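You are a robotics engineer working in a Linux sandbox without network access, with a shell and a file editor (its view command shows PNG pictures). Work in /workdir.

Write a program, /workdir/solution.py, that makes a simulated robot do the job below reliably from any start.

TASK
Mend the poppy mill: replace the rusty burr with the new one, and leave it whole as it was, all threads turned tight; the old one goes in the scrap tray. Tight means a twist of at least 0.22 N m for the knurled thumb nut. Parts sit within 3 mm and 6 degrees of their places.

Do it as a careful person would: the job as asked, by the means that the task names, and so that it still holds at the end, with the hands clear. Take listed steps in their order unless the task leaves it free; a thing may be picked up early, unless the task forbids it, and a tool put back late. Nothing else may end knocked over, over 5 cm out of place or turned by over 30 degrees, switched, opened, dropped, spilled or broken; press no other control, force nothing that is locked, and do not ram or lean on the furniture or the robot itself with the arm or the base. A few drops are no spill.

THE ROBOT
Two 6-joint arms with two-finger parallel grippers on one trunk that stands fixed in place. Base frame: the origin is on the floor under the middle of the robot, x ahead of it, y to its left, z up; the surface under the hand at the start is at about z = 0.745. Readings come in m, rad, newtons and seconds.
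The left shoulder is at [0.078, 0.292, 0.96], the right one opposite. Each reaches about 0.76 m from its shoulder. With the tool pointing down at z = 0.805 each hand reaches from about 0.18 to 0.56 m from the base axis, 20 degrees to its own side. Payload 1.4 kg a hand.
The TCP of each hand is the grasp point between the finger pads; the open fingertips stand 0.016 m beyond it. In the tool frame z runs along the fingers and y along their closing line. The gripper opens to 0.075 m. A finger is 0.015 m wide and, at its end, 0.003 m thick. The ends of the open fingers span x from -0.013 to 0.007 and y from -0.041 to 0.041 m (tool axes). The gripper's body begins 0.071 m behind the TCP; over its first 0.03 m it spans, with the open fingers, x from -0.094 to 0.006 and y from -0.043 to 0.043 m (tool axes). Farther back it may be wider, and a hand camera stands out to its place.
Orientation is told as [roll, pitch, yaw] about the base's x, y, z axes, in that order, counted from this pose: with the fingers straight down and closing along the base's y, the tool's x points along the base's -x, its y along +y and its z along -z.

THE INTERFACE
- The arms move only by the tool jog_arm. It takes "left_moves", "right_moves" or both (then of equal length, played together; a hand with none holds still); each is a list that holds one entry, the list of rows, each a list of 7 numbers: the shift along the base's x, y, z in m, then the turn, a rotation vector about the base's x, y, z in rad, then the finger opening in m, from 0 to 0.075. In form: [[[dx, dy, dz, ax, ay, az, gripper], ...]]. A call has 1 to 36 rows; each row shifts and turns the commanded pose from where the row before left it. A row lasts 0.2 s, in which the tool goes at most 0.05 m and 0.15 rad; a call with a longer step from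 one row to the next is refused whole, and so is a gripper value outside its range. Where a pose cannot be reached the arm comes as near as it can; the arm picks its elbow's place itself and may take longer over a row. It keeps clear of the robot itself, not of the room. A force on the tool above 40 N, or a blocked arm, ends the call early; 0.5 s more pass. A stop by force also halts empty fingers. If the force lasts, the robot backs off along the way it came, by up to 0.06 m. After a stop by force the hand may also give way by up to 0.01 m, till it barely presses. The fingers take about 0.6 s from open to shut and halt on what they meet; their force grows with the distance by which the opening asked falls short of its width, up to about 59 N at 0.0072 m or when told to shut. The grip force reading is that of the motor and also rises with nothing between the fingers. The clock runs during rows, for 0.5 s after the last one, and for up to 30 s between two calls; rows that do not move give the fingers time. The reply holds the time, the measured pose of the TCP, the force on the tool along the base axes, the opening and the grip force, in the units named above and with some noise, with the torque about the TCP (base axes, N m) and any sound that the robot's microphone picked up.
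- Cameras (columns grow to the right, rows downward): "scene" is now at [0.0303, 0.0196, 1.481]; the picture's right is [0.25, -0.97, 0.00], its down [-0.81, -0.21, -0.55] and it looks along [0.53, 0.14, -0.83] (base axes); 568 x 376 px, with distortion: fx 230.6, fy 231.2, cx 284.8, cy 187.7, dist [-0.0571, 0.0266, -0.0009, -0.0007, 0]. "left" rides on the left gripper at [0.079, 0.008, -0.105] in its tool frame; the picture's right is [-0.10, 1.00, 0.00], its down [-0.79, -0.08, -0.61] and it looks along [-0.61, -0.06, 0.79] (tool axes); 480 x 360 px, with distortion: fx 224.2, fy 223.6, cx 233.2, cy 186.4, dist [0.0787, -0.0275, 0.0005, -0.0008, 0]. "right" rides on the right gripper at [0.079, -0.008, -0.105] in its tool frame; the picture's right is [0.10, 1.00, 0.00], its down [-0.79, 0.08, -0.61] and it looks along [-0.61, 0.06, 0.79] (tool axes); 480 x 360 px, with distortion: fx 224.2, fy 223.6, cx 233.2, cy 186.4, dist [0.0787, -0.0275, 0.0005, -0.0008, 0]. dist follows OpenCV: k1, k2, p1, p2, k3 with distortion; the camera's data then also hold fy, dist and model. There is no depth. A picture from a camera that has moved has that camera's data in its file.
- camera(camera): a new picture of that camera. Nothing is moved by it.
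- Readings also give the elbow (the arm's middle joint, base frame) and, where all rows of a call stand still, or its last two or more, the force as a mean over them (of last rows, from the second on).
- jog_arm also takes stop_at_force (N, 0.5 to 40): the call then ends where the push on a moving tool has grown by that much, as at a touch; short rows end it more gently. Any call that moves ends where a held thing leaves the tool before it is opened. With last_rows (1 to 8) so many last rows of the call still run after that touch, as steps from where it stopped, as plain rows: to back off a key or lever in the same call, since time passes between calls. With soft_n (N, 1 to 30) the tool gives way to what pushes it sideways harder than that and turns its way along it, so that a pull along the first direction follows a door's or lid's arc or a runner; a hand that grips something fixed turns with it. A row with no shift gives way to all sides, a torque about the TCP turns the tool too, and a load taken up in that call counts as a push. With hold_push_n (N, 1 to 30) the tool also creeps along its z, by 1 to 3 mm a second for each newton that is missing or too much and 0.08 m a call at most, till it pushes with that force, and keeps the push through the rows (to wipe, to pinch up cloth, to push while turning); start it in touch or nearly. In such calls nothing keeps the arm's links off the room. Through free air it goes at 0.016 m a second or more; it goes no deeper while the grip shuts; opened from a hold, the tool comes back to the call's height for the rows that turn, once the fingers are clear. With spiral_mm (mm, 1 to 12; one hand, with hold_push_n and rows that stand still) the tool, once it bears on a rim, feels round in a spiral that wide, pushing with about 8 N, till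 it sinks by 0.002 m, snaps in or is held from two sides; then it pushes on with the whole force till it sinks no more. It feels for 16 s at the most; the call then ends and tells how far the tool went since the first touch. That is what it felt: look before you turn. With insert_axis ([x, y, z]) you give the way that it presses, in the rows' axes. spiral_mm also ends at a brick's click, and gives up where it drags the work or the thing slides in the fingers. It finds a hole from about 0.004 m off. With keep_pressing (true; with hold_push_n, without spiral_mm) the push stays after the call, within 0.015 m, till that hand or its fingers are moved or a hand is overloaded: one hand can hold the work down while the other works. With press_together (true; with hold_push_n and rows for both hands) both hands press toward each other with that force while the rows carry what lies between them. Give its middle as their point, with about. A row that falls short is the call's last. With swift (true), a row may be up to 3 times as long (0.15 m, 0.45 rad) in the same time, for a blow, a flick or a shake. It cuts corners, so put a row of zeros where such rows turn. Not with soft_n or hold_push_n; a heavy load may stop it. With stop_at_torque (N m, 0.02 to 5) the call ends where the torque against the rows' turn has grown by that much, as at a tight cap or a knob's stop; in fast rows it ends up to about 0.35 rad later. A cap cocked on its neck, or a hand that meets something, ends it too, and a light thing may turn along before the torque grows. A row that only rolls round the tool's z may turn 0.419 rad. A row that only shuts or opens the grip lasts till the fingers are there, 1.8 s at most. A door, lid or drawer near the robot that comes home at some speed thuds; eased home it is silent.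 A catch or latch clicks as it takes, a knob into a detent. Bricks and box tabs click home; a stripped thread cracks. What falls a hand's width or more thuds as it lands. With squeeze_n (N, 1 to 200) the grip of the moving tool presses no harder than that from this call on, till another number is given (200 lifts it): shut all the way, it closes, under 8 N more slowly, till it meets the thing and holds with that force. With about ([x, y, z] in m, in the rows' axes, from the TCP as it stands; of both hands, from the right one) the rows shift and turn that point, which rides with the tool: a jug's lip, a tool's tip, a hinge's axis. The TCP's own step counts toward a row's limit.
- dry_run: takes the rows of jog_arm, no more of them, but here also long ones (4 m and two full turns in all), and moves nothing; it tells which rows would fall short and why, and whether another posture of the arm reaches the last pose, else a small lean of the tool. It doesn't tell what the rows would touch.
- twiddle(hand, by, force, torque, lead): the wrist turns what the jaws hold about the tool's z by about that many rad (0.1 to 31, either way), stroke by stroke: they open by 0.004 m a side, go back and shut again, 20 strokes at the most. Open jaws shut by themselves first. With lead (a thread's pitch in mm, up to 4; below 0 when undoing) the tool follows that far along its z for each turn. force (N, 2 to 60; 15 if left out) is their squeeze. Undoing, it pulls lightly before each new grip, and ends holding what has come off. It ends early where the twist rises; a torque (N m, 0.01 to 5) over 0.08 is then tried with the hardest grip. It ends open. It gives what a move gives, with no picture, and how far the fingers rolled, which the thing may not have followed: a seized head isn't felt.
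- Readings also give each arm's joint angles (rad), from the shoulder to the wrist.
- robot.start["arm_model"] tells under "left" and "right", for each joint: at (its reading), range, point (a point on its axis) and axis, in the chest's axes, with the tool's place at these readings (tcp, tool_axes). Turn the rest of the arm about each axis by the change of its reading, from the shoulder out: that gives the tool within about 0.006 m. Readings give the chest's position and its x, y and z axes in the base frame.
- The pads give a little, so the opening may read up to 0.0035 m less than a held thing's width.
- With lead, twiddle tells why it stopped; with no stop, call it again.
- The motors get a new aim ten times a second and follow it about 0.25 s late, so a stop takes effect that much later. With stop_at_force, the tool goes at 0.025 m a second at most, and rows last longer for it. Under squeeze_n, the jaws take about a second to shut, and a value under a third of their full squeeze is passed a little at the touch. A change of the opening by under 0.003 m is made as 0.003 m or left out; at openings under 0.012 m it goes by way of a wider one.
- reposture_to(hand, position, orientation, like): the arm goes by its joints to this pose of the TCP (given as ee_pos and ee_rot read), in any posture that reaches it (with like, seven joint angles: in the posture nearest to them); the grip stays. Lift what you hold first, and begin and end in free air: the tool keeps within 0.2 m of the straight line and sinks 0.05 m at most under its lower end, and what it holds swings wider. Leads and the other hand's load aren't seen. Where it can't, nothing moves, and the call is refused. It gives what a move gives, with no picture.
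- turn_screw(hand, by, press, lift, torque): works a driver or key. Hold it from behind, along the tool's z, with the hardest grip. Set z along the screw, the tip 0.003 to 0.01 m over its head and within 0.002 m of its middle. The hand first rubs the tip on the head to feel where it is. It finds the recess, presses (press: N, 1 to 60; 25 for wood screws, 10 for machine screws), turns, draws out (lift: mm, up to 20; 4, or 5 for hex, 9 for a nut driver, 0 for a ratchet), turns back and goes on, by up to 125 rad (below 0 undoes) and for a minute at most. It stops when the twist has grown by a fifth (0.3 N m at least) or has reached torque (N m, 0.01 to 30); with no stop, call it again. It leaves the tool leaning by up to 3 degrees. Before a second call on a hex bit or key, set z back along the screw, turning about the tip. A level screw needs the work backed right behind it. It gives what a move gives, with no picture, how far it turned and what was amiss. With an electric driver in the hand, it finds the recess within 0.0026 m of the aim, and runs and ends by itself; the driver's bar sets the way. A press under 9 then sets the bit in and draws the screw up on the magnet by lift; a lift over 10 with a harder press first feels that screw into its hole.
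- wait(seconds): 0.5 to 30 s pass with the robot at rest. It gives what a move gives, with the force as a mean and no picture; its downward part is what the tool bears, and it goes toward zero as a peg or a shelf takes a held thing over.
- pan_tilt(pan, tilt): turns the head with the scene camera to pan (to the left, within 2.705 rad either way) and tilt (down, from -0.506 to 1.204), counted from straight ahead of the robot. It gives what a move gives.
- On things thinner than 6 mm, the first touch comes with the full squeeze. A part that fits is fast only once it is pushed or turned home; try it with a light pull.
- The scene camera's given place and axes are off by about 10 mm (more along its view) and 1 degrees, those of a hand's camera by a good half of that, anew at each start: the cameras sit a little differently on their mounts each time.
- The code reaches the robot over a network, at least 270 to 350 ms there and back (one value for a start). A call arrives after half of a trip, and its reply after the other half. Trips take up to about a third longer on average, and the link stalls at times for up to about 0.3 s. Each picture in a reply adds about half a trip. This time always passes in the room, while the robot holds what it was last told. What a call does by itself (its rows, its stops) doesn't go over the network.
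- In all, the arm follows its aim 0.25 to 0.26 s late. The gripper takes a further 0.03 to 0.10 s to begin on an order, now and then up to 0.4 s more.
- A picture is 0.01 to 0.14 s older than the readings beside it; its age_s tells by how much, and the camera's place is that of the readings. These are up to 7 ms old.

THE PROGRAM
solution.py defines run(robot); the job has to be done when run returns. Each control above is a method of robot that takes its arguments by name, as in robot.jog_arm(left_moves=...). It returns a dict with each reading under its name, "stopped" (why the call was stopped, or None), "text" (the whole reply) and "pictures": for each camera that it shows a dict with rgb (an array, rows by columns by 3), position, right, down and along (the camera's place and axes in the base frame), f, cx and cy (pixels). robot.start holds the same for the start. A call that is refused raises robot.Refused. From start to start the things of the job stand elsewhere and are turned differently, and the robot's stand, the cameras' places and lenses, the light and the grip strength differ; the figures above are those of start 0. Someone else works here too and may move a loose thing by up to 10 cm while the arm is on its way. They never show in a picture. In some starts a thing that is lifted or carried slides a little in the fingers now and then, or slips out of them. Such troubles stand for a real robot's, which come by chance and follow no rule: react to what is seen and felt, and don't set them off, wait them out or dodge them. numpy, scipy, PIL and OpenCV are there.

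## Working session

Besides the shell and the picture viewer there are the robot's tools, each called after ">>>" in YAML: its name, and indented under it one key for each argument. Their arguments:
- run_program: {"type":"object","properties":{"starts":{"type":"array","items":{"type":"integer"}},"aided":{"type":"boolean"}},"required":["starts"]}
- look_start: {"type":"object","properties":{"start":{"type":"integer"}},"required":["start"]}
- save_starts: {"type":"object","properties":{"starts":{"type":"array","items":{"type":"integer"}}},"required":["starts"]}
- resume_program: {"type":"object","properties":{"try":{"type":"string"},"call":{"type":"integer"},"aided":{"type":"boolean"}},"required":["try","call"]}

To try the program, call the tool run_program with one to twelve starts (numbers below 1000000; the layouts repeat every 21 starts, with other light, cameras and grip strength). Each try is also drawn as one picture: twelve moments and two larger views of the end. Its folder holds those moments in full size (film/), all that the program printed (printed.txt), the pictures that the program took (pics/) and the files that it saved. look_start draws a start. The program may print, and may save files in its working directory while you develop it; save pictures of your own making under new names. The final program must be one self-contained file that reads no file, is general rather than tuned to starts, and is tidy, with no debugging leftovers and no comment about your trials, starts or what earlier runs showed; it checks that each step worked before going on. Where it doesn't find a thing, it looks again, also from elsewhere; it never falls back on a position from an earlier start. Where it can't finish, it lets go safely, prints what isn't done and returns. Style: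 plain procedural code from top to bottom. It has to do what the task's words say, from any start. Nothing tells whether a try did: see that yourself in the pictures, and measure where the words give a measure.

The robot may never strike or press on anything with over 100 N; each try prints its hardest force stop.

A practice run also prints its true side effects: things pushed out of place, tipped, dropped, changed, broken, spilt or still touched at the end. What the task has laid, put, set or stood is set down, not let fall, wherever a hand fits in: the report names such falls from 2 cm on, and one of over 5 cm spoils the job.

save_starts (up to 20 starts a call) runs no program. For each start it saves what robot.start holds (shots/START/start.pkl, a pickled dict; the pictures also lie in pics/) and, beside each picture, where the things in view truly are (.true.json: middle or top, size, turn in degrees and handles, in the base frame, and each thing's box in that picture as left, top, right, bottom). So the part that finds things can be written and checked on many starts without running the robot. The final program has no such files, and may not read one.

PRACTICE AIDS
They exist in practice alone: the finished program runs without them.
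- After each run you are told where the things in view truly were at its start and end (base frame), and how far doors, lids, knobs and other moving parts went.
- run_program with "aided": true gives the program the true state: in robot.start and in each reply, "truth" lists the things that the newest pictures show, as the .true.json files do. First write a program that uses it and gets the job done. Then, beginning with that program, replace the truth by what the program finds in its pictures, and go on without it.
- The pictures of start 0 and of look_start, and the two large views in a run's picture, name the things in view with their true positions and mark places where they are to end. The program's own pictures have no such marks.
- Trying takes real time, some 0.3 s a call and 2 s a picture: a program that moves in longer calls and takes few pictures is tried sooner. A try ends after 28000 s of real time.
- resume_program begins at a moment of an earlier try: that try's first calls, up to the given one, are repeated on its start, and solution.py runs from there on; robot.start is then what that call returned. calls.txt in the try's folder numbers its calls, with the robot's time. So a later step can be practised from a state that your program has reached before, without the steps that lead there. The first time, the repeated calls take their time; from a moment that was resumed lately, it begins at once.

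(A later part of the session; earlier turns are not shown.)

>>> run_program:
  starts: [124,125,126,127,128,129,130,131,132,133,134,135]

```text
start 124: the program ran to its end; ended at 951 s after 540 calls; force stops 0; side effects: none; picture: runs/054_start124/film.png
truly, at the start (base frame, m): poppy mill foot middle [0.466, 0.15, 0.821], turned -126.0 degrees; dark runner middle [0.466, 0.15, 0.809], turned -126.0 degrees; brass hopper middle [0.466, 0.15, 0.837], turned -126.0 degrees; mill crank middle [0.446, 0.123, 0.868], turned -126.0 degrees; thrust collar middle [0.466, 0.15, 0.867], turned -126.0 degrees; knurled thumb nut middle [0.466, 0.15, 0.88], turned -126.0 degrees; axle cap middle [0.466, 0.15, 0.896], turned -126.0 degrees; rusty burr middle [0.466, 0.15, 0.793], turned -126.0 degrees; scrap top [0.533, -0.072, 0.749], turned -78.0 degrees; serviette middle [0.544, -0.363, 0.766], its own corners [[0.512, -0.341, 0.746], [0.521, -0.447, 0.746], [0.634, -0.363, 0.757], [0.534, -0.266, 0.746]], 22% lying open; scrap tray middle [0.533, -0.072, 0.756], turned -78.0 degrees; spares board middle [0.552, 0.376, 0.75], turned -95.0 degrees
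truly, at the end (base frame, m): poppy mill foot middle [0.466, 0.15, 0.821], turned -126.0 degrees; new burr middle [0.466, 0.15, 0.793], turned -128.0 degrees; dark runner middle [0.465, 0.15, 0.809], turned -129.0 degrees; brass hopper middle [0.466, 0.15, 0.837], turned -131.0 degrees; mill crank middle [0.443, 0.126, 0.868], turned -133.0 degrees; thrust collar middle [0.466, 0.15, 0.867], turned -131.0 degrees; knurled thumb nut middle [0.466, 0.15, 0.88], turned -120.0 degrees; axle cap middle [0.466, 0.15, 0.896], turned -124.0 degrees; rusty burr middle [0.537, -0.073, 0.755], turned 178.0 degrees; scrap top [0.533, -0.072, 0.749], turned -78.0 degrees; serviette middle [0.544, -0.363, 0.766], its own corners [[0.512, -0.341, 0.746], [0.521, -0.447, 0.746], [0.634, -0.363, 0.757], [0.534, -0.266, 0.746]], 22% lying open; spares board middle [0.552, 0.376, 0.75], turned -95.0 degrees
The mill is mended and the rusty burr is in the scrap tray.

start 125: the program ran to its end; ended at 734 s after 374 calls; force stops 0; side effects: none; picture: runs/054_start125/film.png
truly, at the start (base frame, m): poppy mill foot middle [0.432, 0.026, 0.821], turned -113.0 degrees; new burr middle [0.53, 0.221, 0.757], turned 77.0 degrees; dark runner middle [0.432, 0.026, 0.809], turned -113.0 degrees; brass hopper middle [0.432, 0.026, 0.837], turned -113.0 degrees; mill crank middle [0.419, -0.005, 0.868], turned -113.0 degrees; thrust collar middle [0.432, 0.026, 0.867], turned -113.0 degrees; knurled thumb nut middle [0.432, 0.026, 0.88], turned -113.0 degrees; axle cap middle [0.432, 0.026, 0.896], turned -113.0 degrees; rusty burr middle [0.432, 0.026, 0.793], turned -113.0 degrees; scrap top [0.527, -0.205, 0.749], turned -61.0 degrees; scrap tray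 middle [0.527, -0.205, 0.756], turned -61.0 degrees; spares board middle [0.529, 0.23, 0.75], turned -60.0 degrees
truly, at the end (base frame, m): poppy mill foot middle [0.432, 0.026, 0.821], turned -113.0 degrees; new burr middle [0.431, 0.026, 0.793], turned 69.0 degrees; dark runner middle [0.432, 0.027, 0.809], turned -110.0 degrees; brass hopper middle [0.432, 0.027, 0.837], turned -108.0 degrees; mill crank middle [0.421, -0.006, 0.868], turned -108.0 degrees; thrust collar middle [0.191, 0.122, 0.751], turned -117.0 degrees; knurled thumb nut middle [0.358, 0.152, 0.752], turned -17.0 degrees; axle cap middle [0.316, 0.092, 0.753], turned -115.0 degrees; rusty burr middle [0.527, -0.206, 0.755], turned 173.0 degrees; scrap top [0.527, -0.205, 0.749], turned -61.0 degrees; serviette middle [0.544, -0.463, 0.766], its own corners [[0.512, -0.441, 0.746], [0.52, -0.548, 0.746], [0.634, -0.463, 0.757], [0.534, -0.366, 0.746]], 22% lying open; blue shorts middle [0.589, 0.575, 0.78], its own corners (two of the hem, then the upper outer ends) [[0.548, 0.583, 0.746], [0.56, 0.484, 0.746], [0.671, 0.474, 0.75], [0.702, 0.603, 0.748]], the middle of its top edge [0.618, 0.511, 0.746], 18% lying open
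Trouble: the collar is out of reach.
Trouble: the collar is out of reach.
Trouble: the collar is out of reach.
Trouble: the collar is out of reach.
Trouble: the collar is out of reach.
Trouble: the collar is out of reach.
Not done: putting on the collar, putting on the nut, turning the nut tight, putting on the cap, checking the mill.

start 126: the program ran to its end; ended at 902 s after 485 calls; force stops 0; side effects: none; picture: runs/054_start126/film.png
truly, at the start (base frame, m): poppy mill foot middle [0.441, 0.165, 0.821], turned -83.0 degrees; new burr middle [0.528, 0.369, 0.757], turned -105.0 degrees; dark runner middle [0.441, 0.165, 0.809], turned -83.0 degrees; brass hopper middle [0.441, 0.165, 0.837], turned -83.0 degrees; mill crank middle [0.445, 0.131, 0.868], turned -83.0 degrees; thrust collar middle [0.441, 0.165, 0.867], turned -83.0 degrees; knurled thumb nut middle [0.441, 0.165, 0.88], turned -83.0 degrees; axle cap middle [0.441, 0.165, 0.896], turned -83.0 degrees; rusty burr middle [0.441, 0.165, 0.793], turned -83.0 degrees; scrap top [0.543, -0.088, 0.749], turned -113.0 degrees; serviette middle [0.544, -0.363, 0.766], its own corners [[0.512, -0.341, 0.746], [0.521, -0.447, 0.746], [0.634, -0.363, 0.757], [0.534, -0.266, 0.746]], 22% lying open; scrap tray middle [0.543, -0.088, 0.756], turned -113.0 degrees; spares board middle [0.528, 0.369, 0.75], turned -105.0 degrees
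truly, at the end (base frame, m): poppy mill foot middle [0.441, 0.165, 0.821], turned -83.0 degrees; new burr middle [0.441, 0.165, 0.793], turned -83.0 degrees; dark runner middle [0.441, 0.165, 0.809], turned -79.0 degrees; brass hopper middle [0.441, 0.165, 0.837], turned -78.0 degrees; mill crank middle [0.447, 0.132, 0.868], turned -79.0 degrees; thrust collar middle [0.441, 0.165, 0.867], turned -90.0 degrees; knurled thumb nut middle [0.441, 0.165, 0.88], turned -76.0 degrees; axle cap middle [0.441, 0.165, 0.896], turned -84.0 degrees; rusty burr middle [0.545, -0.09, 0.755], turned -141.0 degrees; scrap top [0.543, -0.088, 0.749], turned -113.0 degrees; serviette middle [0.544, -0.363, 0.766], its own corners [[0.512, -0.341, 0.746], [0.521, -0.447, 0.746], [0.634, -0.363, 0.757], [0.534, -0.266, 0.746]], 22% lying open; spares board middle [0.528, 0.369, 0.75], turned -105.0 degrees; blue shorts middle [0.589, 0.675, 0.78], its own corners (two of the hem, then the upper outer ends) [[0.548, 0.683, 0.746], [0.56, 0.584, 0.746], [0.671, 0.575, 0.75], [0.702, 0.703, 0.748]], the middle of its top edge [0.617, 0.611, 0.746], 18% lying open
Trouble: the rusty burr slipped out of the fingers.
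The mill is mended and the rusty burr is in the scrap tray.

start 127: the program ran to its end; ended at 850 s after 484 calls; force stops 0; side effects: none; picture: runs/054_start127/film.png
truly, at the start (base frame, m): poppy mill foot middle [0.456, 0.171, 0.821], turned -109.0 degrees; new burr middle [0.5, 0.398, 0.757], turned -30.0 degrees; dark runner middle [0.456, 0.171, 0.809], turned -109.0 degrees; brass hopper middle [0.456, 0.171, 0.837], turned -109.0 degrees; mill crank middle [0.445, 0.14, 0.868], turned -109.0 degrees; thrust collar middle [0.456, 0.171, 0.867], turned -109.0 degrees; knurled thumb nut middle [0.456, 0.171, 0.88], turned -109.0 degrees; axle cap middle [0.456, 0.171, 0.896], turned -109.0 degrees; rusty burr middle [0.456, 0.171, 0.793], turned -109.0 degrees; scrap top [0.504, -0.092, 0.749], turned -102.0 degrees; serviette middle [0.544, -0.363, 0.766], its own corners [[0.512, -0.341, 0.746], [0.521, -0.447, 0.746], [0.634, -0.363, 0.757], [0.534, -0.266, 0.746]], 22% lying open; scrap tray middle [0.504, -0.092, 0.756], turned -102.0 degrees; spares board middle [0.527, 0.38, 0.75], turned -79.0 degrees
truly, at the end (base frame, m): poppy mill foot middle [0.456, 0.171, 0.821], turned -109.0 degrees; new burr middle [0.456, 0.172, 0.793], turned -110.0 degrees; dark runner middle [0.455, 0.171, 0.809], turned -107.0 degrees; brass hopper middle [0.455, 0.171, 0.837], turned -106.0 degrees; mill crank middle [0.445, 0.139, 0.868], turned -108.0 degrees; thrust collar middle [0.456, 0.172, 0.867], turned -129.0 degrees; knurled thumb nut middle [0.456, 0.171, 0.88], turned -104.0 degrees; axle cap middle [0.456, 0.171, 0.896], turned -108.0 degrees; rusty burr middle [0.505, -0.093, 0.755], turned -166.0 degrees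; scrap top [0.504, -0.092, 0.749], turned -102.0 degrees; spares board middle [0.526, 0.38, 0.75], turned -79.0 degrees; serviette middle [0.544, -0.363, 0.766], its own corners [[0.512, -0.341, 0.746], [0.521, -0.447, 0.746], [0.634, -0.363, 0.757], [0.534, -0.266, 0.746]], 22% lying open
Trouble: the collar slipped out of the fingers.
The mill is mended and the rusty burr is in the scrap tray.

start 128: the program ran to its end; ended at 427 s after 195 calls; force stops 0; side effects: none; picture: runs/054_start128/film.png
truly, at the start (base frame, m): poppy mill foot middle [0.309, 0.133, 0.821], turned -77.0 degrees; new burr middle [0.524, 0.298, 0.757], turned -91.0 degrees; dark runner middle [0.309, 0.132, 0.809], turned -77.0 degrees; brass hopper middle [0.309, 0.132, 0.837], turned -77.0 degrees; mill crank middle [0.317, 0.1, 0.868], turned -77.0 degrees; thrust collar middle [0.309, 0.132, 0.867], turned -77.0 degrees; knurled thumb nut middle [0.309, 0.133, 0.88], turned -77.0 degrees; axle cap middle [0.309, 0.133, 0.896], turned -77.0 degrees; rusty burr middle [0.309, 0.132, 0.793], turned -77.0 degrees; scrap top [0.498, -0.144, 0.749], turned -95.0 degrees; serviette middle [0.544, -0.413, 0.766], its own corners [[0.512, -0.391, 0.746], [0.521, -0.497, 0.746], [0.634, -0.413, 0.757], [0.534, -0.316, 0.746]], 22% lying open; scrap tray middle [0.498, -0.144, 0.756], turned -95.0 degrees; spares board middle [0.524, 0.298, 0.75], turned -91.0 degrees
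truly, at the end (base frame, m): poppy mill foot middle [0.309, 0.133, 0.821], turned -77.0 degrees; new burr middle [0.524, 0.298, 0.757], turned -91.0 degrees; dark runner middle [0.309, 0.133, 0.809], turned -77.0 degrees; brass hopper middle [0.309, 0.133, 0.837], turned -75.0 degrees; mill crank middle [0.322, 0.097, 0.873], turned -76.0 degrees; thrust collar middle [0.357, 0.244, 0.751], turned -53.0 degrees; knurled thumb nut middle [0.294, 0.3, 0.752], turned 39.0 degrees; axle cap middle [0.259, 0.242, 0.753], turned -58.0 degrees; rusty burr middle [0.309, 0.133, 0.793], turned -77.0 degrees; scrap top [0.498, -0.144, 0.749], turned -95.0 degrees; serviette middle [0.544, -0.413, 0.766], its own corners [[0.512, -0.391, 0.746], [0.521, -0.497, 0.746], [0.634, -0.413, 0.757], [0.534, -0.316, 0.746]], 22% lying open; spares board middle [0.524, 0.298, 0.75], turned -91.0 degrees; blue shorts middle [0.589, 0.625, 0.78], its own corners (two of the hem, then the upper outer ends) [[0.548, 0.633, 0.746], [0.56, 0.534, 0.746], [0.671, 0.525, 0.75], [0.702, 0.653, 0.748]], the middle of its top edge [0.617, 0.561, 0.746], 18% lying open
Trouble: the nut slipped out of the fingers.
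Trouble: the hopper slipped out of the fingers.
Trouble: the tipped hopper is out of reach.
Trouble: the tipped hopper is out of reach.
Trouble: the tipped hopper is out of reach.
Trouble: the tipped hopper is out of reach.
Trouble: the tipped hopper is out of reach.
Not done: taking off the hopper, taking off the runner, taking off the rusty burr, putting the rusty burr in the scrap tray, putting on the new burr, putting on the runner, putting on the hopper, putting on the collar, putting on the nut, turning the nut tight, putting on the cap, checking the mill.

start 129: the program ran to its end; ended at 906 s after 484 calls; force stops 0; side effects: none; picture: runs/054_start129/film.png
truly, at the start (base frame, m): poppy mill foot middle [0.486, 0.23, 0.821], turned -114.0 degrees; new burr middle [0.553, 0.46, 0.757], turned 147.0 degrees; dark runner middle [0.486, 0.23, 0.809], turned -114.0 degrees; brass hopper middle [0.486, 0.23, 0.837], turned -114.0 degrees; mill crank middle [0.473, 0.199, 0.868], turned -114.0 degrees; thrust collar middle [0.486, 0.23, 0.867], turned -114.0 degrees; knurled thumb nut middle [0.486, 0.23, 0.88], turned -114.0 degrees; axle cap middle [0.486, 0.23, 0.896], turned -114.0 degrees; rusty burr middle [0.486, 0.23, 0.793], turned -114.0 degrees; scrap top [0.496, -0.053, 0.749], turned -81.0 degrees; serviette middle [0.544, -0.313, 0.766], its own corners [[0.512, -0.291, 0.746], [0.521, -0.397, 0.746], [0.634, -0.313, 0.757], [0.534, -0.216, 0.746]], 22% lying open; scrap tray middle [0.496, -0.053, 0.756], turned -81.0 degrees; spares board middle [0.528, 0.442, 0.75], turned -105.0 degrees
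truly, at the end (base frame, m): poppy mill foot middle [0.486, 0.23, 0.821], turned -114.0 degrees; new burr middle [0.486, 0.229, 0.793], turned 67.0 degrees; dark runner middle [0.486, 0.23, 0.809], turned -114.0 degrees; brass hopper middle [0.486, 0.23, 0.837], turned -114.0 degrees; mill crank middle [0.472, 0.2, 0.868], turned -116.0 degrees; thrust collar middle [0.487, 0.23, 0.867], turned -123.0 degrees; knurled thumb nut middle [0.486, 0.23, 0.88], turned -102.0 degrees; axle cap middle [0.486, 0.23, 0.896], turned -110.0 degrees; rusty burr middle [0.497, -0.055, 0.755], turned -176.0 degrees; scrap top [0.496, -0.053, 0.749], turned -81.0 degrees; spares board middle [0.528, 0.442, 0.75], turned -105.0 degrees; serviette middle [0.544, -0.313, 0.766], its own corners [[0.512, -0.291, 0.746], [0.521, -0.397, 0.746], [0.634, -0.313, 0.757], [0.534, -0.216, 0.746]], 22% lying open
The mill is mended and the rusty burr is in the scrap tray.

start 130: the program ran to its end; ended at 907 s after 519 calls; force stops 0; side effects: none; picture: runs/054_start130/film.png
truly, at the start (base frame, m): poppy mill foot middle [0.456, 0.07, 0.821], turned -70.0 degrees; new burr middle [0.541, 0.294, 0.757], turned -143.0 degrees; dark runner middle [0.456, 0.07, 0.809], turned -70.0 degrees; brass hopper middle [0.456, 0.07, 0.837], turned -70.0 degrees; mill crank middle [0.468, 0.038, 0.868], turned -70.0 degrees; thrust collar middle [0.456, 0.07, 0.867], turned -70.0 degrees; knurled thumb nut middle [0.456, 0.07, 0.88], turned -70.0 degrees; axle cap middle [0.456, 0.07, 0.896], turned -70.0 degrees; rusty burr middle [0.456, 0.07, 0.793], turned -70.0 degrees; scrap top [0.506, -0.124, 0.749], turned -77.0 degrees; scrap tray middle [0.506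, -0.124, 0.756], turned -77.0 degrees; spares board middle [0.52, 0.3, 0.75], turned -89.0 degrees
truly, at the end (base frame, m): poppy mill foot middle [0.456, 0.07, 0.821], turned -70.0 degrees; new burr middle [0.456, 0.07, 0.793], turned 110.0 degrees; dark runner middle [0.456, 0.07, 0.809], turned -69.0 degrees; brass hopper middle [0.456, 0.07, 0.837], turned -68.0 degrees; mill crank middle [0.467, 0.039, 0.868], turned -70.0 degrees; thrust collar middle [0.456, 0.07, 0.867], turned -78.0 degrees; knurled thumb nut middle [0.456, 0.07, 0.88], turned -59.0 degrees; axle cap middle [0.456, 0.07, 0.896], turned -67.0 degrees; rusty burr middle [0.509, -0.128, 0.755], turned -123.0 degrees; scrap top [0.506, -0.124, 0.749], turned -77.0 degrees; serviette middle [0.544, -0.413, 0.766], its own corners [[0.512, -0.391, 0.746], [0.52, -0.498, 0.746], [0.634, -0.413, 0.757], [0.534, -0.316, 0.746]], 22% lying open; spares board middle [0.52, 0.3, 0.75], turned -89.0 degrees; blue shorts middle [0.589, 0.625, 0.78], its own corners (two of the hem, then the upper outer ends) [[0.548, 0.633, 0.746], [0.56, 0.534, 0.746], [0.671, 0.524, 0.75], [0.702, 0.653, 0.748]], the middle of its top edge [0.618, 0.561, 0.746], 18% lying open
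The mill is mended and the rusty burr is in the scrap tray.

start 131: the program ran to its end; ended at 930 s after 543 calls; force stops 0; side effects: none; picture: runs/054_start131/film.png
truly, at the start (base frame, m): poppy mill foot middle [0.505, 0.133, 0.821], turned -103.0 degrees; new burr middle [0.534, 0.309, 0.757], turned -107.0 degrees; dark runner middle [0.505, 0.133, 0.809], turned -103.0 degrees; brass hopper middle [0.505, 0.133, 0.837], turned -103.0 degrees; mill crank middle [0.497, 0.101, 0.868], turned -103.0 degrees; thrust collar middle [0.505, 0.133, 0.867], turned -103.0 degrees; knurled thumb nut middle [0.505, 0.133, 0.88], turned -103.0 degrees; axle cap middle [0.505, 0.133, 0.896], turned -103.0 degrees; rusty burr middle [0.505, 0.133, 0.793], turned -103.0 degrees; scrap top [0.536, -0.087, 0.749], turned -65.0 degrees; scrap tray middle [0.536, -0.087, 0.756], turned -65.0 degrees; spares board middle [0.534, 0.309, 0.75], turned -107.0 degrees
truly, at the end (base frame, m): poppy mill foot middle [0.504, 0.133, 0.821], turned -103.0 degrees; new burr middle [0.504, 0.134, 0.793], turned -103.0 degrees; dark runner middle [0.504, 0.133, 0.809], turned -102.0 degrees; brass hopper middle [0.505, 0.134, 0.837], turned -103.0 degrees; mill crank middle [0.496, 0.102, 0.868], turned -105.0 degrees; thrust collar middle [0.505, 0.134, 0.867], turned -111.0 degrees; knurled thumb nut middle [0.504, 0.133, 0.88], turned -115.0 degrees; axle cap middle [0.504, 0.133, 0.896], turned -101.0 degrees; rusty burr middle [0.54, -0.089, 0.755], turned 168.0 degrees; scrap top [0.536, -0.087, 0.749], turned -65.0 degrees; serviette middle [0.544, -0.363, 0.766], its own corners [[0.512, -0.341, 0.746], [0.52, -0.448, 0.746], [0.634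, -0.363, 0.757], [0.534, -0.266, 0.746]], 22% lying open; spares board middle [0.534, 0.309, 0.75], turned -107.0 degrees
Trouble: the new burr slipped out of the fingers.
The mill is mended and the rusty burr is in the scrap tray.

start 132: the program ran to its end; ended at 1132 s after 599 calls; force stops 0; side effects: none; picture: runs/054_start132/film.png
truly, at the start (base frame, m): poppy mill foot middle [0.473, 0.162, 0.821], turned -121.0 degrees; new burr middle [0.507, 0.335, 0.757], turned 135.0 degrees; dark runner middle [0.473, 0.162, 0.809], turned -121.0 degrees; brass hopper middle [0.473, 0.162, 0.837], turned -121.0 degrees; mill crank middle [0.456, 0.134, 0.868], turned -121.0 degrees; thrust collar middle [0.473, 0.162, 0.867], turned -121.0 degrees; knurled thumb nut middle [0.473, 0.162, 0.88], turned -121.0 degrees; axle cap middle [0.473, 0.162, 0.896], turned -121.0 degrees; rusty burr middle [0.473, 0.162, 0.793], turned -121.0 degrees; scrap top [0.501, -0.065, 0.749], turned -74.0 degrees; spares board middle [0.522, 0.337, 0.75], turned -89.0 degrees; scrap tray middle [0.501, -0.065, 0.756], turned -74.0 degrees
truly, at the end (base frame, m): poppy mill foot middle [0.459, 0.17, 0.821], turned -128.0 degrees; new burr middle [0.459, 0.17, 0.793], turned 52.0 degrees; dark runner middle [0.46, 0.17, 0.809], turned -126.0 degrees; brass hopper middle [0.459, 0.169, 0.837], turned -126.0 degrees; mill crank middle [0.438, 0.143, 0.868], turned -128.0 degrees; thrust collar middle [0.46, 0.169, 0.867], turned -140.0 degrees; knurled thumb nut middle [0.459, 0.17, 0.88], turned -131.0 degrees; axle cap middle [0.384, 0.236, 0.753], turned -108.0 degrees; rusty burr middle [0.502, -0.066, 0.755], turned -178.0 degrees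; scrap top [0.501, -0.065, 0.749], turned -74.0 degrees; spares board middle [0.522, 0.337, 0.75], turned -89.0 degrees; serviette middle [0.544, -0.363, 0.766], its own corners [[0.512, -0.341, 0.746], [0.52, -0.448, 0.746], [0.634, -0.363, 0.757], [0.534, -0.266, 0.746]], 22% lying open
Trouble: the cap does not go home.
Trouble: the mill cannot be found.
Trouble: the mill cannot be found.
Trouble: the mill cannot be found.
Trouble: the mill cannot be found.
Trouble: the mill cannot be found.
Not done: putting on the cap, checking the mill.

start 133: the program ran to its end; ended at 848 s after 464 calls; force stops 0; side effects: none; picture: runs/054_start133/film.png
truly, at the start (base frame, m): poppy mill foot middle [0.38, 0.061, 0.821], turned -102.0 degrees; new burr middle [0.552, 0.265, 0.757], turned 34.0 degrees; dark runner middle [0.38, 0.061, 0.809], turned -102.0 degrees; brass hopper middle [0.38, 0.061, 0.837], turned -102.0 degrees; mill crank middle [0.373, 0.029, 0.868], turned -102.0 degrees; thrust collar middle [0.38, 0.061, 0.867], turned -102.0 degrees; knurled thumb nut middle [0.38, 0.061, 0.88], turned -102.0 degrees; axle cap middle [0.38, 0.061, 0.896], turned -102.0 degrees; rusty burr middle [0.38, 0.061, 0.793], turned -102.0 degrees; scrap top [0.545, -0.127, 0.749], turned -98.0 degrees; scrap tray middle [0.545, -0.127, 0.756], turned -98.0 degrees; spares board middle [0.528, 0.271, 0.75], turned -113.0 degrees; blue shorts middle [0.589, 0.625, 0.78], its own corners (two of the hem, then the upper outer ends) [[0.548, 0.633, 0.746], [0.56, 0.534, 0.746], [0.671, 0.524, 0.75], [0.702, 0.653, 0.748]], the middle of its top edge [0.618, 0.561, 0.746], 18% lying open
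truly, at the end (base frame, m): poppy mill foot middle [0.38, 0.061, 0.821], turned -102.0 degrees; new burr middle [0.379, 0.061, 0.793], turned -103.0 degrees; dark runner middle [0.379, 0.062, 0.809], turned -97.0 degrees; brass hopper middle [0.379, 0.062, 0.837], turned -98.0 degrees; mill crank middle [0.373, 0.029, 0.868], turned -100.0 degrees; thrust collar middle [0.38, 0.062, 0.867], turned -103.0 degrees; knurled thumb nut middle [0.38, 0.061, 0.88], turned -106.0 degrees; axle cap middle [0.38, 0.061, 0.896], turned -103.0 degrees; rusty burr middle [0.547, -0.129, 0.755], turned -139.0 degrees; scrap top [0.545, -0.127, 0.749], turned -98.0 degrees; serviette middle [0.544, -0.413, 0.766], its own corners [[0.512, -0.391, 0.746], [0.52, -0.498, 0.746], [0.634, -0.413, 0.757], [0.534, -0.316, 0.746]], 22% lying open; spares board middle [0.528, 0.271, 0.75], turned -113.0 degrees; blue shorts middle [0.589, 0.625, 0.78], its own corners (two of the hem, then the upper outer ends) [[0.548, 0.633, 0.746], [0.56, 0.534, 0.746], [0.671, 0.524, 0.75], [0.702, 0.653, 0.748]], the middle of its top edge [0.618, 0.561, 0.746], 18% lying open
The mill is mended and the rusty burr is in the scrap tray.

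start 134: the program ran to its end; ended at 910 s after 507 calls; force stops 0; side effects: none; picture: runs/054_start134/film.png
truly, at the start (base frame, m): poppy mill foot middle [0.45, 0.021, 0.821], turned -88.0 degrees; new burr middle [0.527, 0.227, 0.757], turned -109.0 degrees; dark runner middle [0.45, 0.021, 0.809], turned -88.0 degrees; brass hopper middle [0.45, 0.021, 0.837], turned -88.0 degrees; mill crank middle [0.451, -0.012, 0.868], turned -88.0 degrees; thrust collar middle [0.45, 0.021, 0.867], turned -88.0 degrees; knurled thumb nut middle [0.45, 0.021, 0.88], turned -88.0 degrees; axle cap middle [0.45, 0.021, 0.896], turned -88.0 degrees; rusty burr middle [0.45, 0.021, 0.793], turned -88.0 degrees; scrap top [0.526, -0.201, 0.749], turned -115.0 degrees; scrap tray middle [0.526, -0.201, 0.756], turned -115.0 degrees; spares board middle [0.527, 0.227, 0.75], turned -109.0 degrees
truly, at the end (base frame, m): poppy mill foot middle [0.45, 0.021, 0.821], turned -88.0 degrees; new burr middle [0.45, 0.021, 0.793], turned 94.0 degrees; dark runner middle [0.45, 0.022, 0.809], turned -85.0 degrees; brass hopper middle [0.45, 0.022, 0.837], turned -85.0 degrees; mill crank middle [0.451, -0.012, 0.868], turned -87.0 degrees; thrust collar middle [0.45, 0.022, 0.867], turned -97.0 degrees; knurled thumb nut middle [0.45, 0.021, 0.88], turned -78.0 degrees; axle cap middle [0.45, 0.021, 0.896], turned -87.0 degrees; rusty burr middle [0.528, -0.202, 0.755], turned -166.0 degrees; scrap top [0.526, -0.201, 0.749], turned -115.0 degrees; serviette middle [0.544, -0.463, 0.766], its own corners [[0.512, -0.441, 0.746], [0.52, -0.548, 0.746], [0.634, -0.463, 0.757], [0.534, -0.366, 0.746]], 22% lying open; blue shorts middle [0.589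, 0.575, 0.78], its own corners (two of the hem, then the upper outer ends) [[0.548, 0.583, 0.746], [0.56, 0.484, 0.746], [0.671, 0.474, 0.75], [0.702, 0.603, 0.748]], the middle of its top edge [0.618, 0.511, 0.746], 18% lying open; spares board middle [0.527, 0.227, 0.75], turned -109.0 degrees
The mill is mended and the rusty burr is in the scrap tray.

start 135: the program ran to its end; ended at 1312 s after 769 calls; force stops 0; side effects: none; picture: runs/054_start135/film.png
truly, at the start (base frame, m): poppy mill foot middle [0.469, 0.048, 0.821], turned -73.0 degrees; new burr middle [0.52, 0.298, 0.757], turned -109.0 degrees; dark runner middle [0.469, 0.048, 0.809], turned -73.0 degrees; brass hopper middle [0.469, 0.048, 0.837], turned -73.0 degrees; mill crank middle [0.479, 0.016, 0.868], turned -73.0 degrees; thrust collar middle [0.469, 0.048, 0.867], turned -73.0 degrees; knurled thumb nut middle [0.469, 0.048, 0.88], turned -73.0 degrees; axle cap middle [0.469, 0.048, 0.896], turned -73.0 degrees; rusty burr middle [0.469, 0.048, 0.793], turned -73.0 degrees; scrap top [0.564, -0.206, 0.749], turned -71.0 degrees; spares board middle [0.52, 0.298, 0.75], turned -109.0 degrees; blue shorts middle [0.589, 0.575, 0.78], its own corners (two of the hem, then the upper outer ends) [[0.548, 0.583, 0.746], [0.56, 0.484, 0.746], [0.671, 0.474, 0.75], [0.702, 0.603, 0.748]], the middle of its top edge [0.618, 0.511, 0.746], 18% lying open; scrap tray middle [0.564, -0.206, 0.756], turned -71.0 degrees
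truly, at the end (base frame, m): poppy mill foot middle [0.469, 0.048, 0.821], turned -73.0 degrees; new burr middle [0.468, 0.049, 0.793], turned -73.0 degrees; dark runner middle [0.469, 0.049, 0.809], turned -72.0 degrees; brass hopper middle [0.469, 0.049, 0.837], turned -73.0 degrees; mill crank middle [0.477, 0.016, 0.868], turned -76.0 degrees; thrust collar middle [0.469, 0.049, 0.867], turned -78.0 degrees; knurled thumb nut middle [0.469, 0.048, 0.88], turned 33.0 degrees; axle cap middle [0.469, 0.048, 0.896], turned -75.0 degrees; rusty burr middle [0.563, -0.207, 0.755], turned -137.0 degrees; scrap top [0.564, -0.206, 0.749], turned -71.0 degrees; serviette middle [0.544, -0.463, 0.766], its own corners [[0.512, -0.441, 0.746], [0.52, -0.548, 0.746], [0.634, -0.463, 0.757], [0.534, -0.366, 0.746]], 22% lying open; spares board middle [0.521, 0.298, 0.75], turned -109.0 degrees; blue shorts middle [0.589, 0.575, 0.78], its own corners (two of the hem, then the upper outer ends) [[0.548, 0.583, 0.746], [0.56, 0.484, 0.746], [0.671, 0.474, 0.75], [0.702, 0.603, 0.748]], the middle of its top edge [0.618, 0.511, 0.746], 18% lying open
Trouble: the nut slipped out of the fingers.
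Trouble: the nut was upside down.
Trouble: the nut slipped out of the fingers.
The mill is mended and the rusty burr is in the scrap tray.
```

```bash
cd /workdir; for s in 125 128 132; do echo == $s; ls runs/054_start$s/pics | grep png | sed 's/_left.png//' | tr '\n' ' '; echo; done; tail -n 75 runs/054_start132/calls.txt | awk '{printf "%s:%s ",$1,$4}'; echo;  awk '$4=="camera"{printf "%s ",$1}' runs/054_start128/calls.txt; awk '$4=="wait"{printf "wait%s ",$1}' runs/054_start128/calls.txt
```

```text
== 125
000 000_right.png 000_scene.png 005_scene.png 008 009 011 014 017 019 022 028 037 040 104 111 119 121 127 135 137 143 150 153 158 166 168 180 188 191_right.png 192_right.png 195_right.png 197_right.png 199_right.png 205_right.png 208_right.png 221_right.png 225 227 229 237 244 246 257 261 282 284 294 298 309 312 320 324 349 351 353 362 364 366 375 377 379 387 390 392 400 402 405 413 415 417 
== 128
000 000_right.png 000_scene.png 005_scene.png 007 009 011 014 017 019 022 029 038 041 105 120 123 125 130 136 144 146 152 159 162 175 177 180 182 192 194 203 206 215 217 226 228 
== 132
000 000_right.png 000_scene.png 005_scene.png 007 009 011 014 017 019 022 028 037 040 127 133 141 143 152 160 162 169 177 179 191 199 201 210 217 221_right.png 222_right.png 224_right.png 226_right.png 228_right.png 235_right.png 237_right.png 247_right.png 250 252 258 266 268 281 285 308 310 321 326 338 341 349 353 375 378 384 388 400 403 410 414 425 428 526 535 539 545 553 561 579 587 589 591 593 602 604 606 608 616 619 621 623 631 633 635 637 646 648 650 652 
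525:jog_arm 526:jog_arm 527:jog_arm 528:jog_arm 529:jog_arm 530:jog_arm 531:camera 532:jog_arm 533:camera 534:jog_arm 535:camera 536:jog_arm 537:camera 538:jog_arm 539:jog_arm 540:jog_arm 541:jog_arm 542:jog_arm 543:jog_arm 544:jog_arm 545:camera 546:jog_arm 547:camera 548:jog_arm 549:camera 550:jog_arm 551:camera 552:jog_arm 553:jog_arm 554:jog_arm 555:jog_arm 556:jog_arm 557:jog_arm 558:jog_arm 559:camera 560:jog_arm 561:camera 562:jog_arm 563:camera 564:jog_arm 565:camera 566:jog_arm 567:jog_arm 568:jog_arm 569:jog_arm 570:jog_arm 571:jog_arm 572:jog_arm 573:camera 574:jog_arm 575:camera 576:jog_arm 577:camera 578:jog_arm 579:camera 580:jog_arm 581:jog_arm 582:jog_arm 583:jog_arm 584:jog_arm 585:jog_arm 586:jog_arm 587:camera 588:jog_arm 589:camera 590:jog_arm 591:camera 592:jog_arm 593:camera 594:jog_arm 595:jog_arm 596:jog_arm 597:jog_arm 598:jog_arm 599:jog_arm 
4 6 7 9 11 13 15 17 23 30 32 80 93 95 97 102 107 114 116 121 128 130 142 144 146 148 157 159 167 169 177 179 187 189 wait85 
```

```bash
cd /workdir && python mont.py /tmp/m.png 4 0.8 runs/054_start132/pics/{526,535,539,545,553,561,579,587,589,591,593,602}_left.png; python mont.py /tmp/m2.png 4 0.8 runs/054_start128/pics/{159,162,175,177,180,182,192,194}_left.png
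```

```text
(no output)
```

View /tmp/m.png

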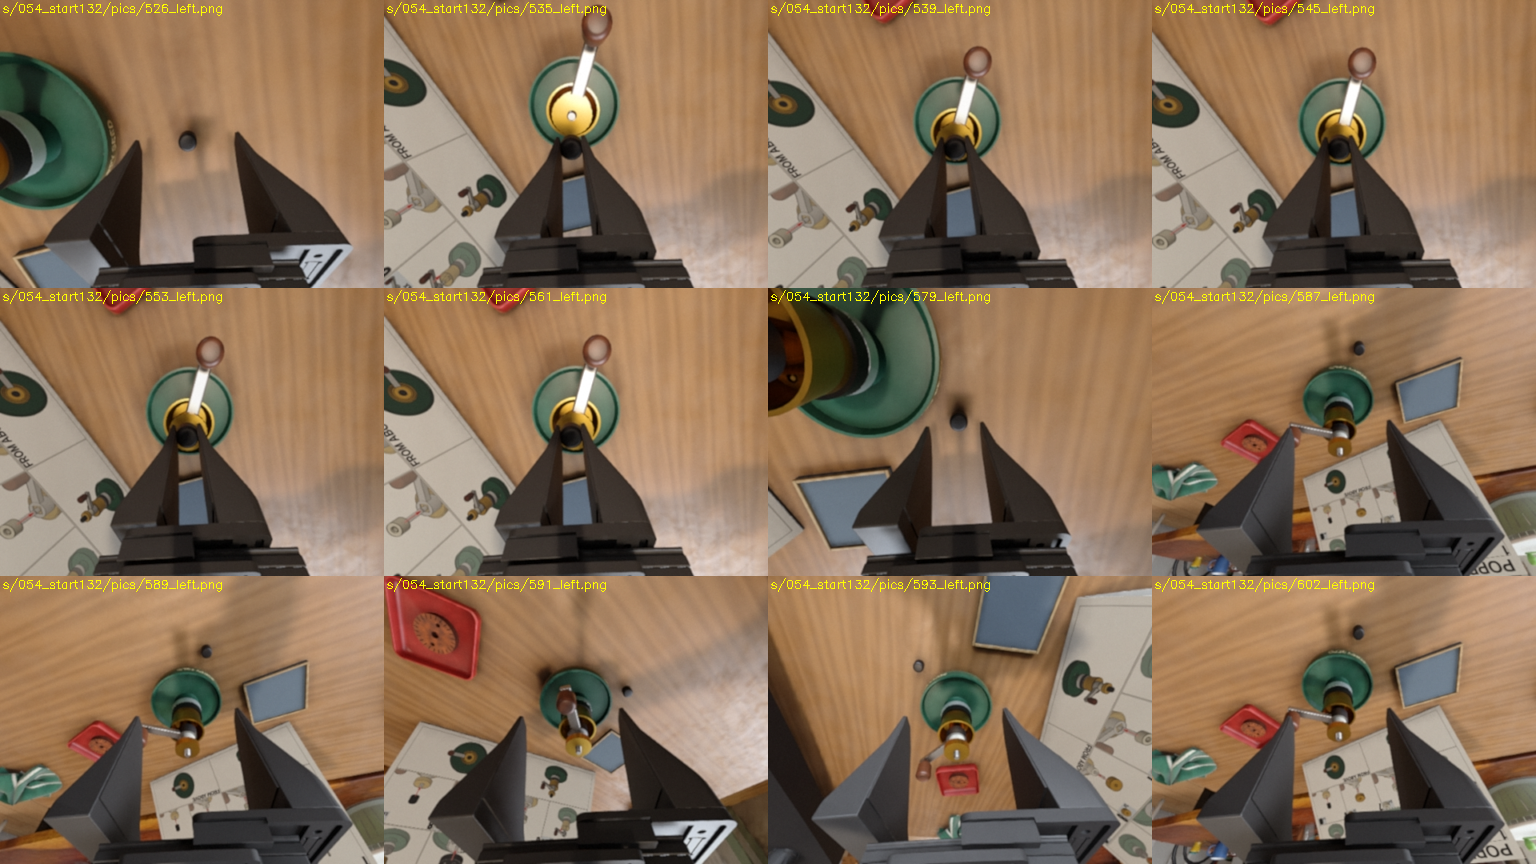

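View /tmp/m2.png

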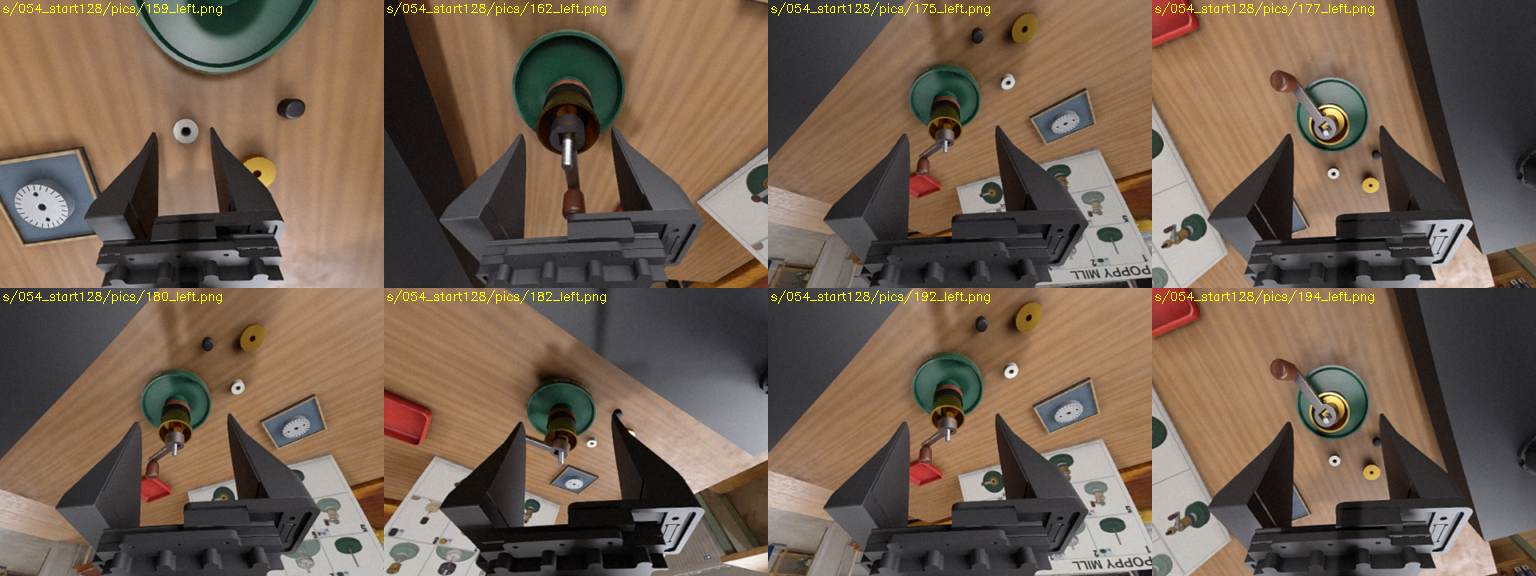

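```bash
cd /workdir && python - <<'EOF'
import mont
mont.mont([f'runs/054_start132/pics/{n}_left.png' for n in (535,539,545,553,561)],'/tmp/m.png',5,2.4,crop=(170,90,300,230))
mont.mont([f'runs/054_start128/pics/{n}_left.png' for n in (162,175,177,182)],'/tmp/m2.png',4,2.4,crop=(150,70,310,280))
EOF
sed -n 500,532p runs/054_start132/calls.txt | awk '{printf "%s:%s:%s ",$1,$2,$4}'; ls runs/054_start132/ runs/054_start132/film
```

```text
500:916.9:jog_arm 501:918.0:jog_arm 502:919.1:jog_arm 503:921.4:jog_arm 504:923.1:jog_arm 505:924.9:jog_arm 506:925.3:camera 507:927.0:jog_arm 508:928.1:jog_arm 509:929.2:jog_arm 510:931.3:jog_arm 511:932.8:jog_arm 512:934.2:jog_arm 513:935.5:jog_arm 514:938.8:jog_arm 515:942.1:jog_arm 516:945.4:jog_arm 517:948.6:jog_arm 518:950.3:jog_arm 519:951.6:jog_arm 520:952.7:jog_arm 521:953.8:jog_arm 522:955.3:jog_arm 523:955.7:camera 524:957.5:jog_arm 525:960.9:jog_arm 526:966.1:jog_arm 527:967.2:jog_arm 528:968.6:jog_arm 529:973.9:jog_arm 530:976.6:jog_arm 531:976.9:camera 532:978.7:jog_arm runs/054_start132/:
calls.txt
film
film.png
pics
printed.txt
solution.py

runs/054_start132/film:
00_0s.png
01_31s.png
02_77s.png
03_120s.png
04_177s.png
05_274s.png
06_378s.png
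07_575s.png
08_682s.png
09_799s.png
10_989s.png
11_1132s.png
```

View /tmp/m.png

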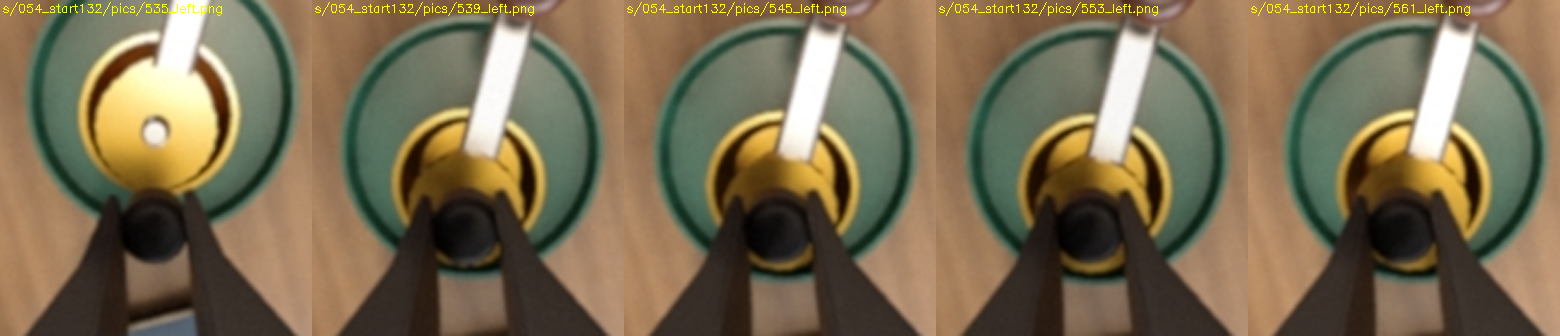

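View /tmp/m2.png

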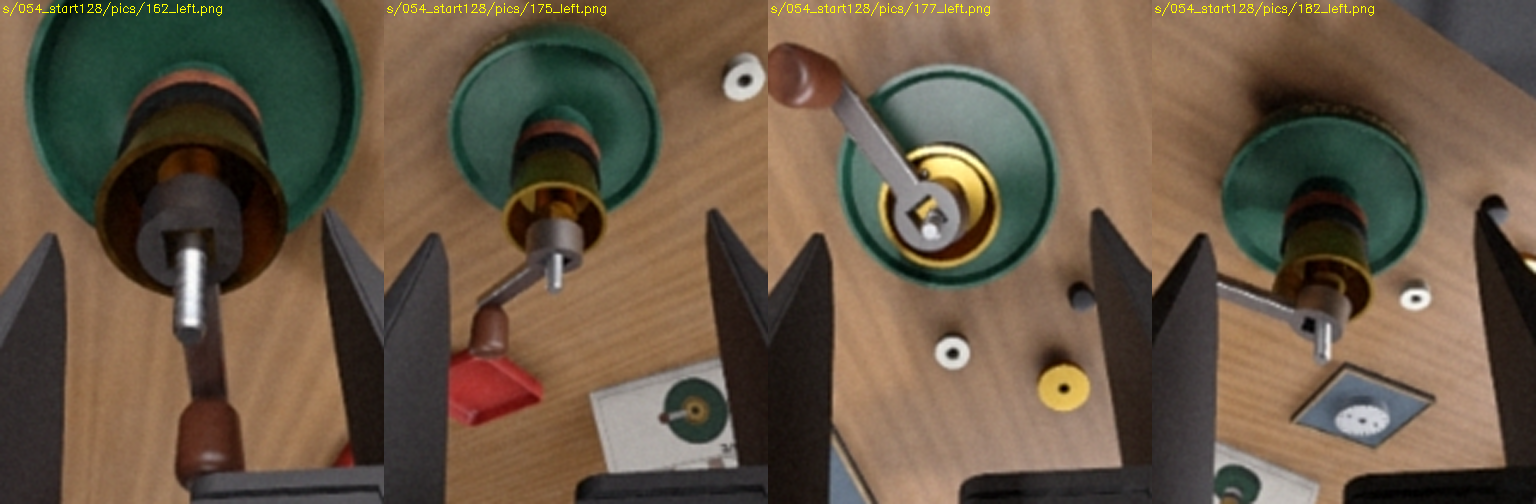

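>>> save_starts:
  starts: [132,128,125]

```text
shots/132: start.pkl, pics/000_scene.true.json, pics/000_right.true.json, pics/000_left.true.json
shots/128: start.pkl, pics/000_scene.true.json, pics/000_right.true.json, pics/000_left.true.json
shots/125: start.pkl, pics/000_scene.true.json, pics/000_right.true.json, pics/000_left.true.json
```

```bash
cd /workdir && cat runs/054_start132/pics/539_left.json; echo; sed -n 478,500p runs/054_start132/calls.txt | awk '{printf "%s:%s:%s ",$1,$2,$4}'; cat replay.py
```

```text
{"position": [0.464, 0.1286, 1.0528], "right": [-0.9519, 0.3063, 0.0071], "down": [0.296, 0.9133, 0.2799], "along": [0.0793, 0.2685, -0.9601], "f": 224.2, "cx": 233.2, "cy": 186.4, "fy": 223.6, "dist": [0.0787, -0.0275, 0.0005, -0.0008, 0], "model": "radial", "age_s": 0.099}
478:886.0:jog_arm 479:889.2:jog_arm 480:889.7:camera 481:891.6:jog_arm 482:893.1:jog_arm 483:894.6:jog_arm 484:895.0:camera 485:896.4:jog_arm 486:897.5:jog_arm 487:899.9:jog_arm 488:901.5:jog_arm 489:903.2:jog_arm 490:903.6:camera 491:905.0:jog_arm 492:906.1:jog_arm 493:907.2:jog_arm 494:908.4:jog_arm 495:910.7:jog_arm 496:912.4:jog_arm 497:914.1:jog_arm 498:914.5:camera 499:915.8:jog_arm 500:916.9:jog_arm import sys,os,shutil,dev
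def replay(run,at=None,draw=None,out=None,data=None,own=False,patch=None):
    folder=dev.folder(run); sol=dev.load(open(folder+'/sol.py').read() if own else None); old=dev.records(folder); n0=old[0][1].get('n0',0); at=n0 if at is None else at
    r=dev.Robot(None,old[at-n0:],at)
    if draw: shutil.rmtree(draw,ignore_errors=True); os.makedirs(draw)
    if patch: patch(sol,r)
    dev.play(sol,r,open(out or '/tmp/replay.txt','w'),at and f'{folder}/state_{at}.pkl',keep=False,draw=draw,data=data); return sol
if __name__=='__main__': replay(sys.argv[1],int(sys.argv[2]) if len(sys.argv)>2 and sys.argv[2].isdigit() else None,'/workdir/d',own='own' in sys.argv)
```

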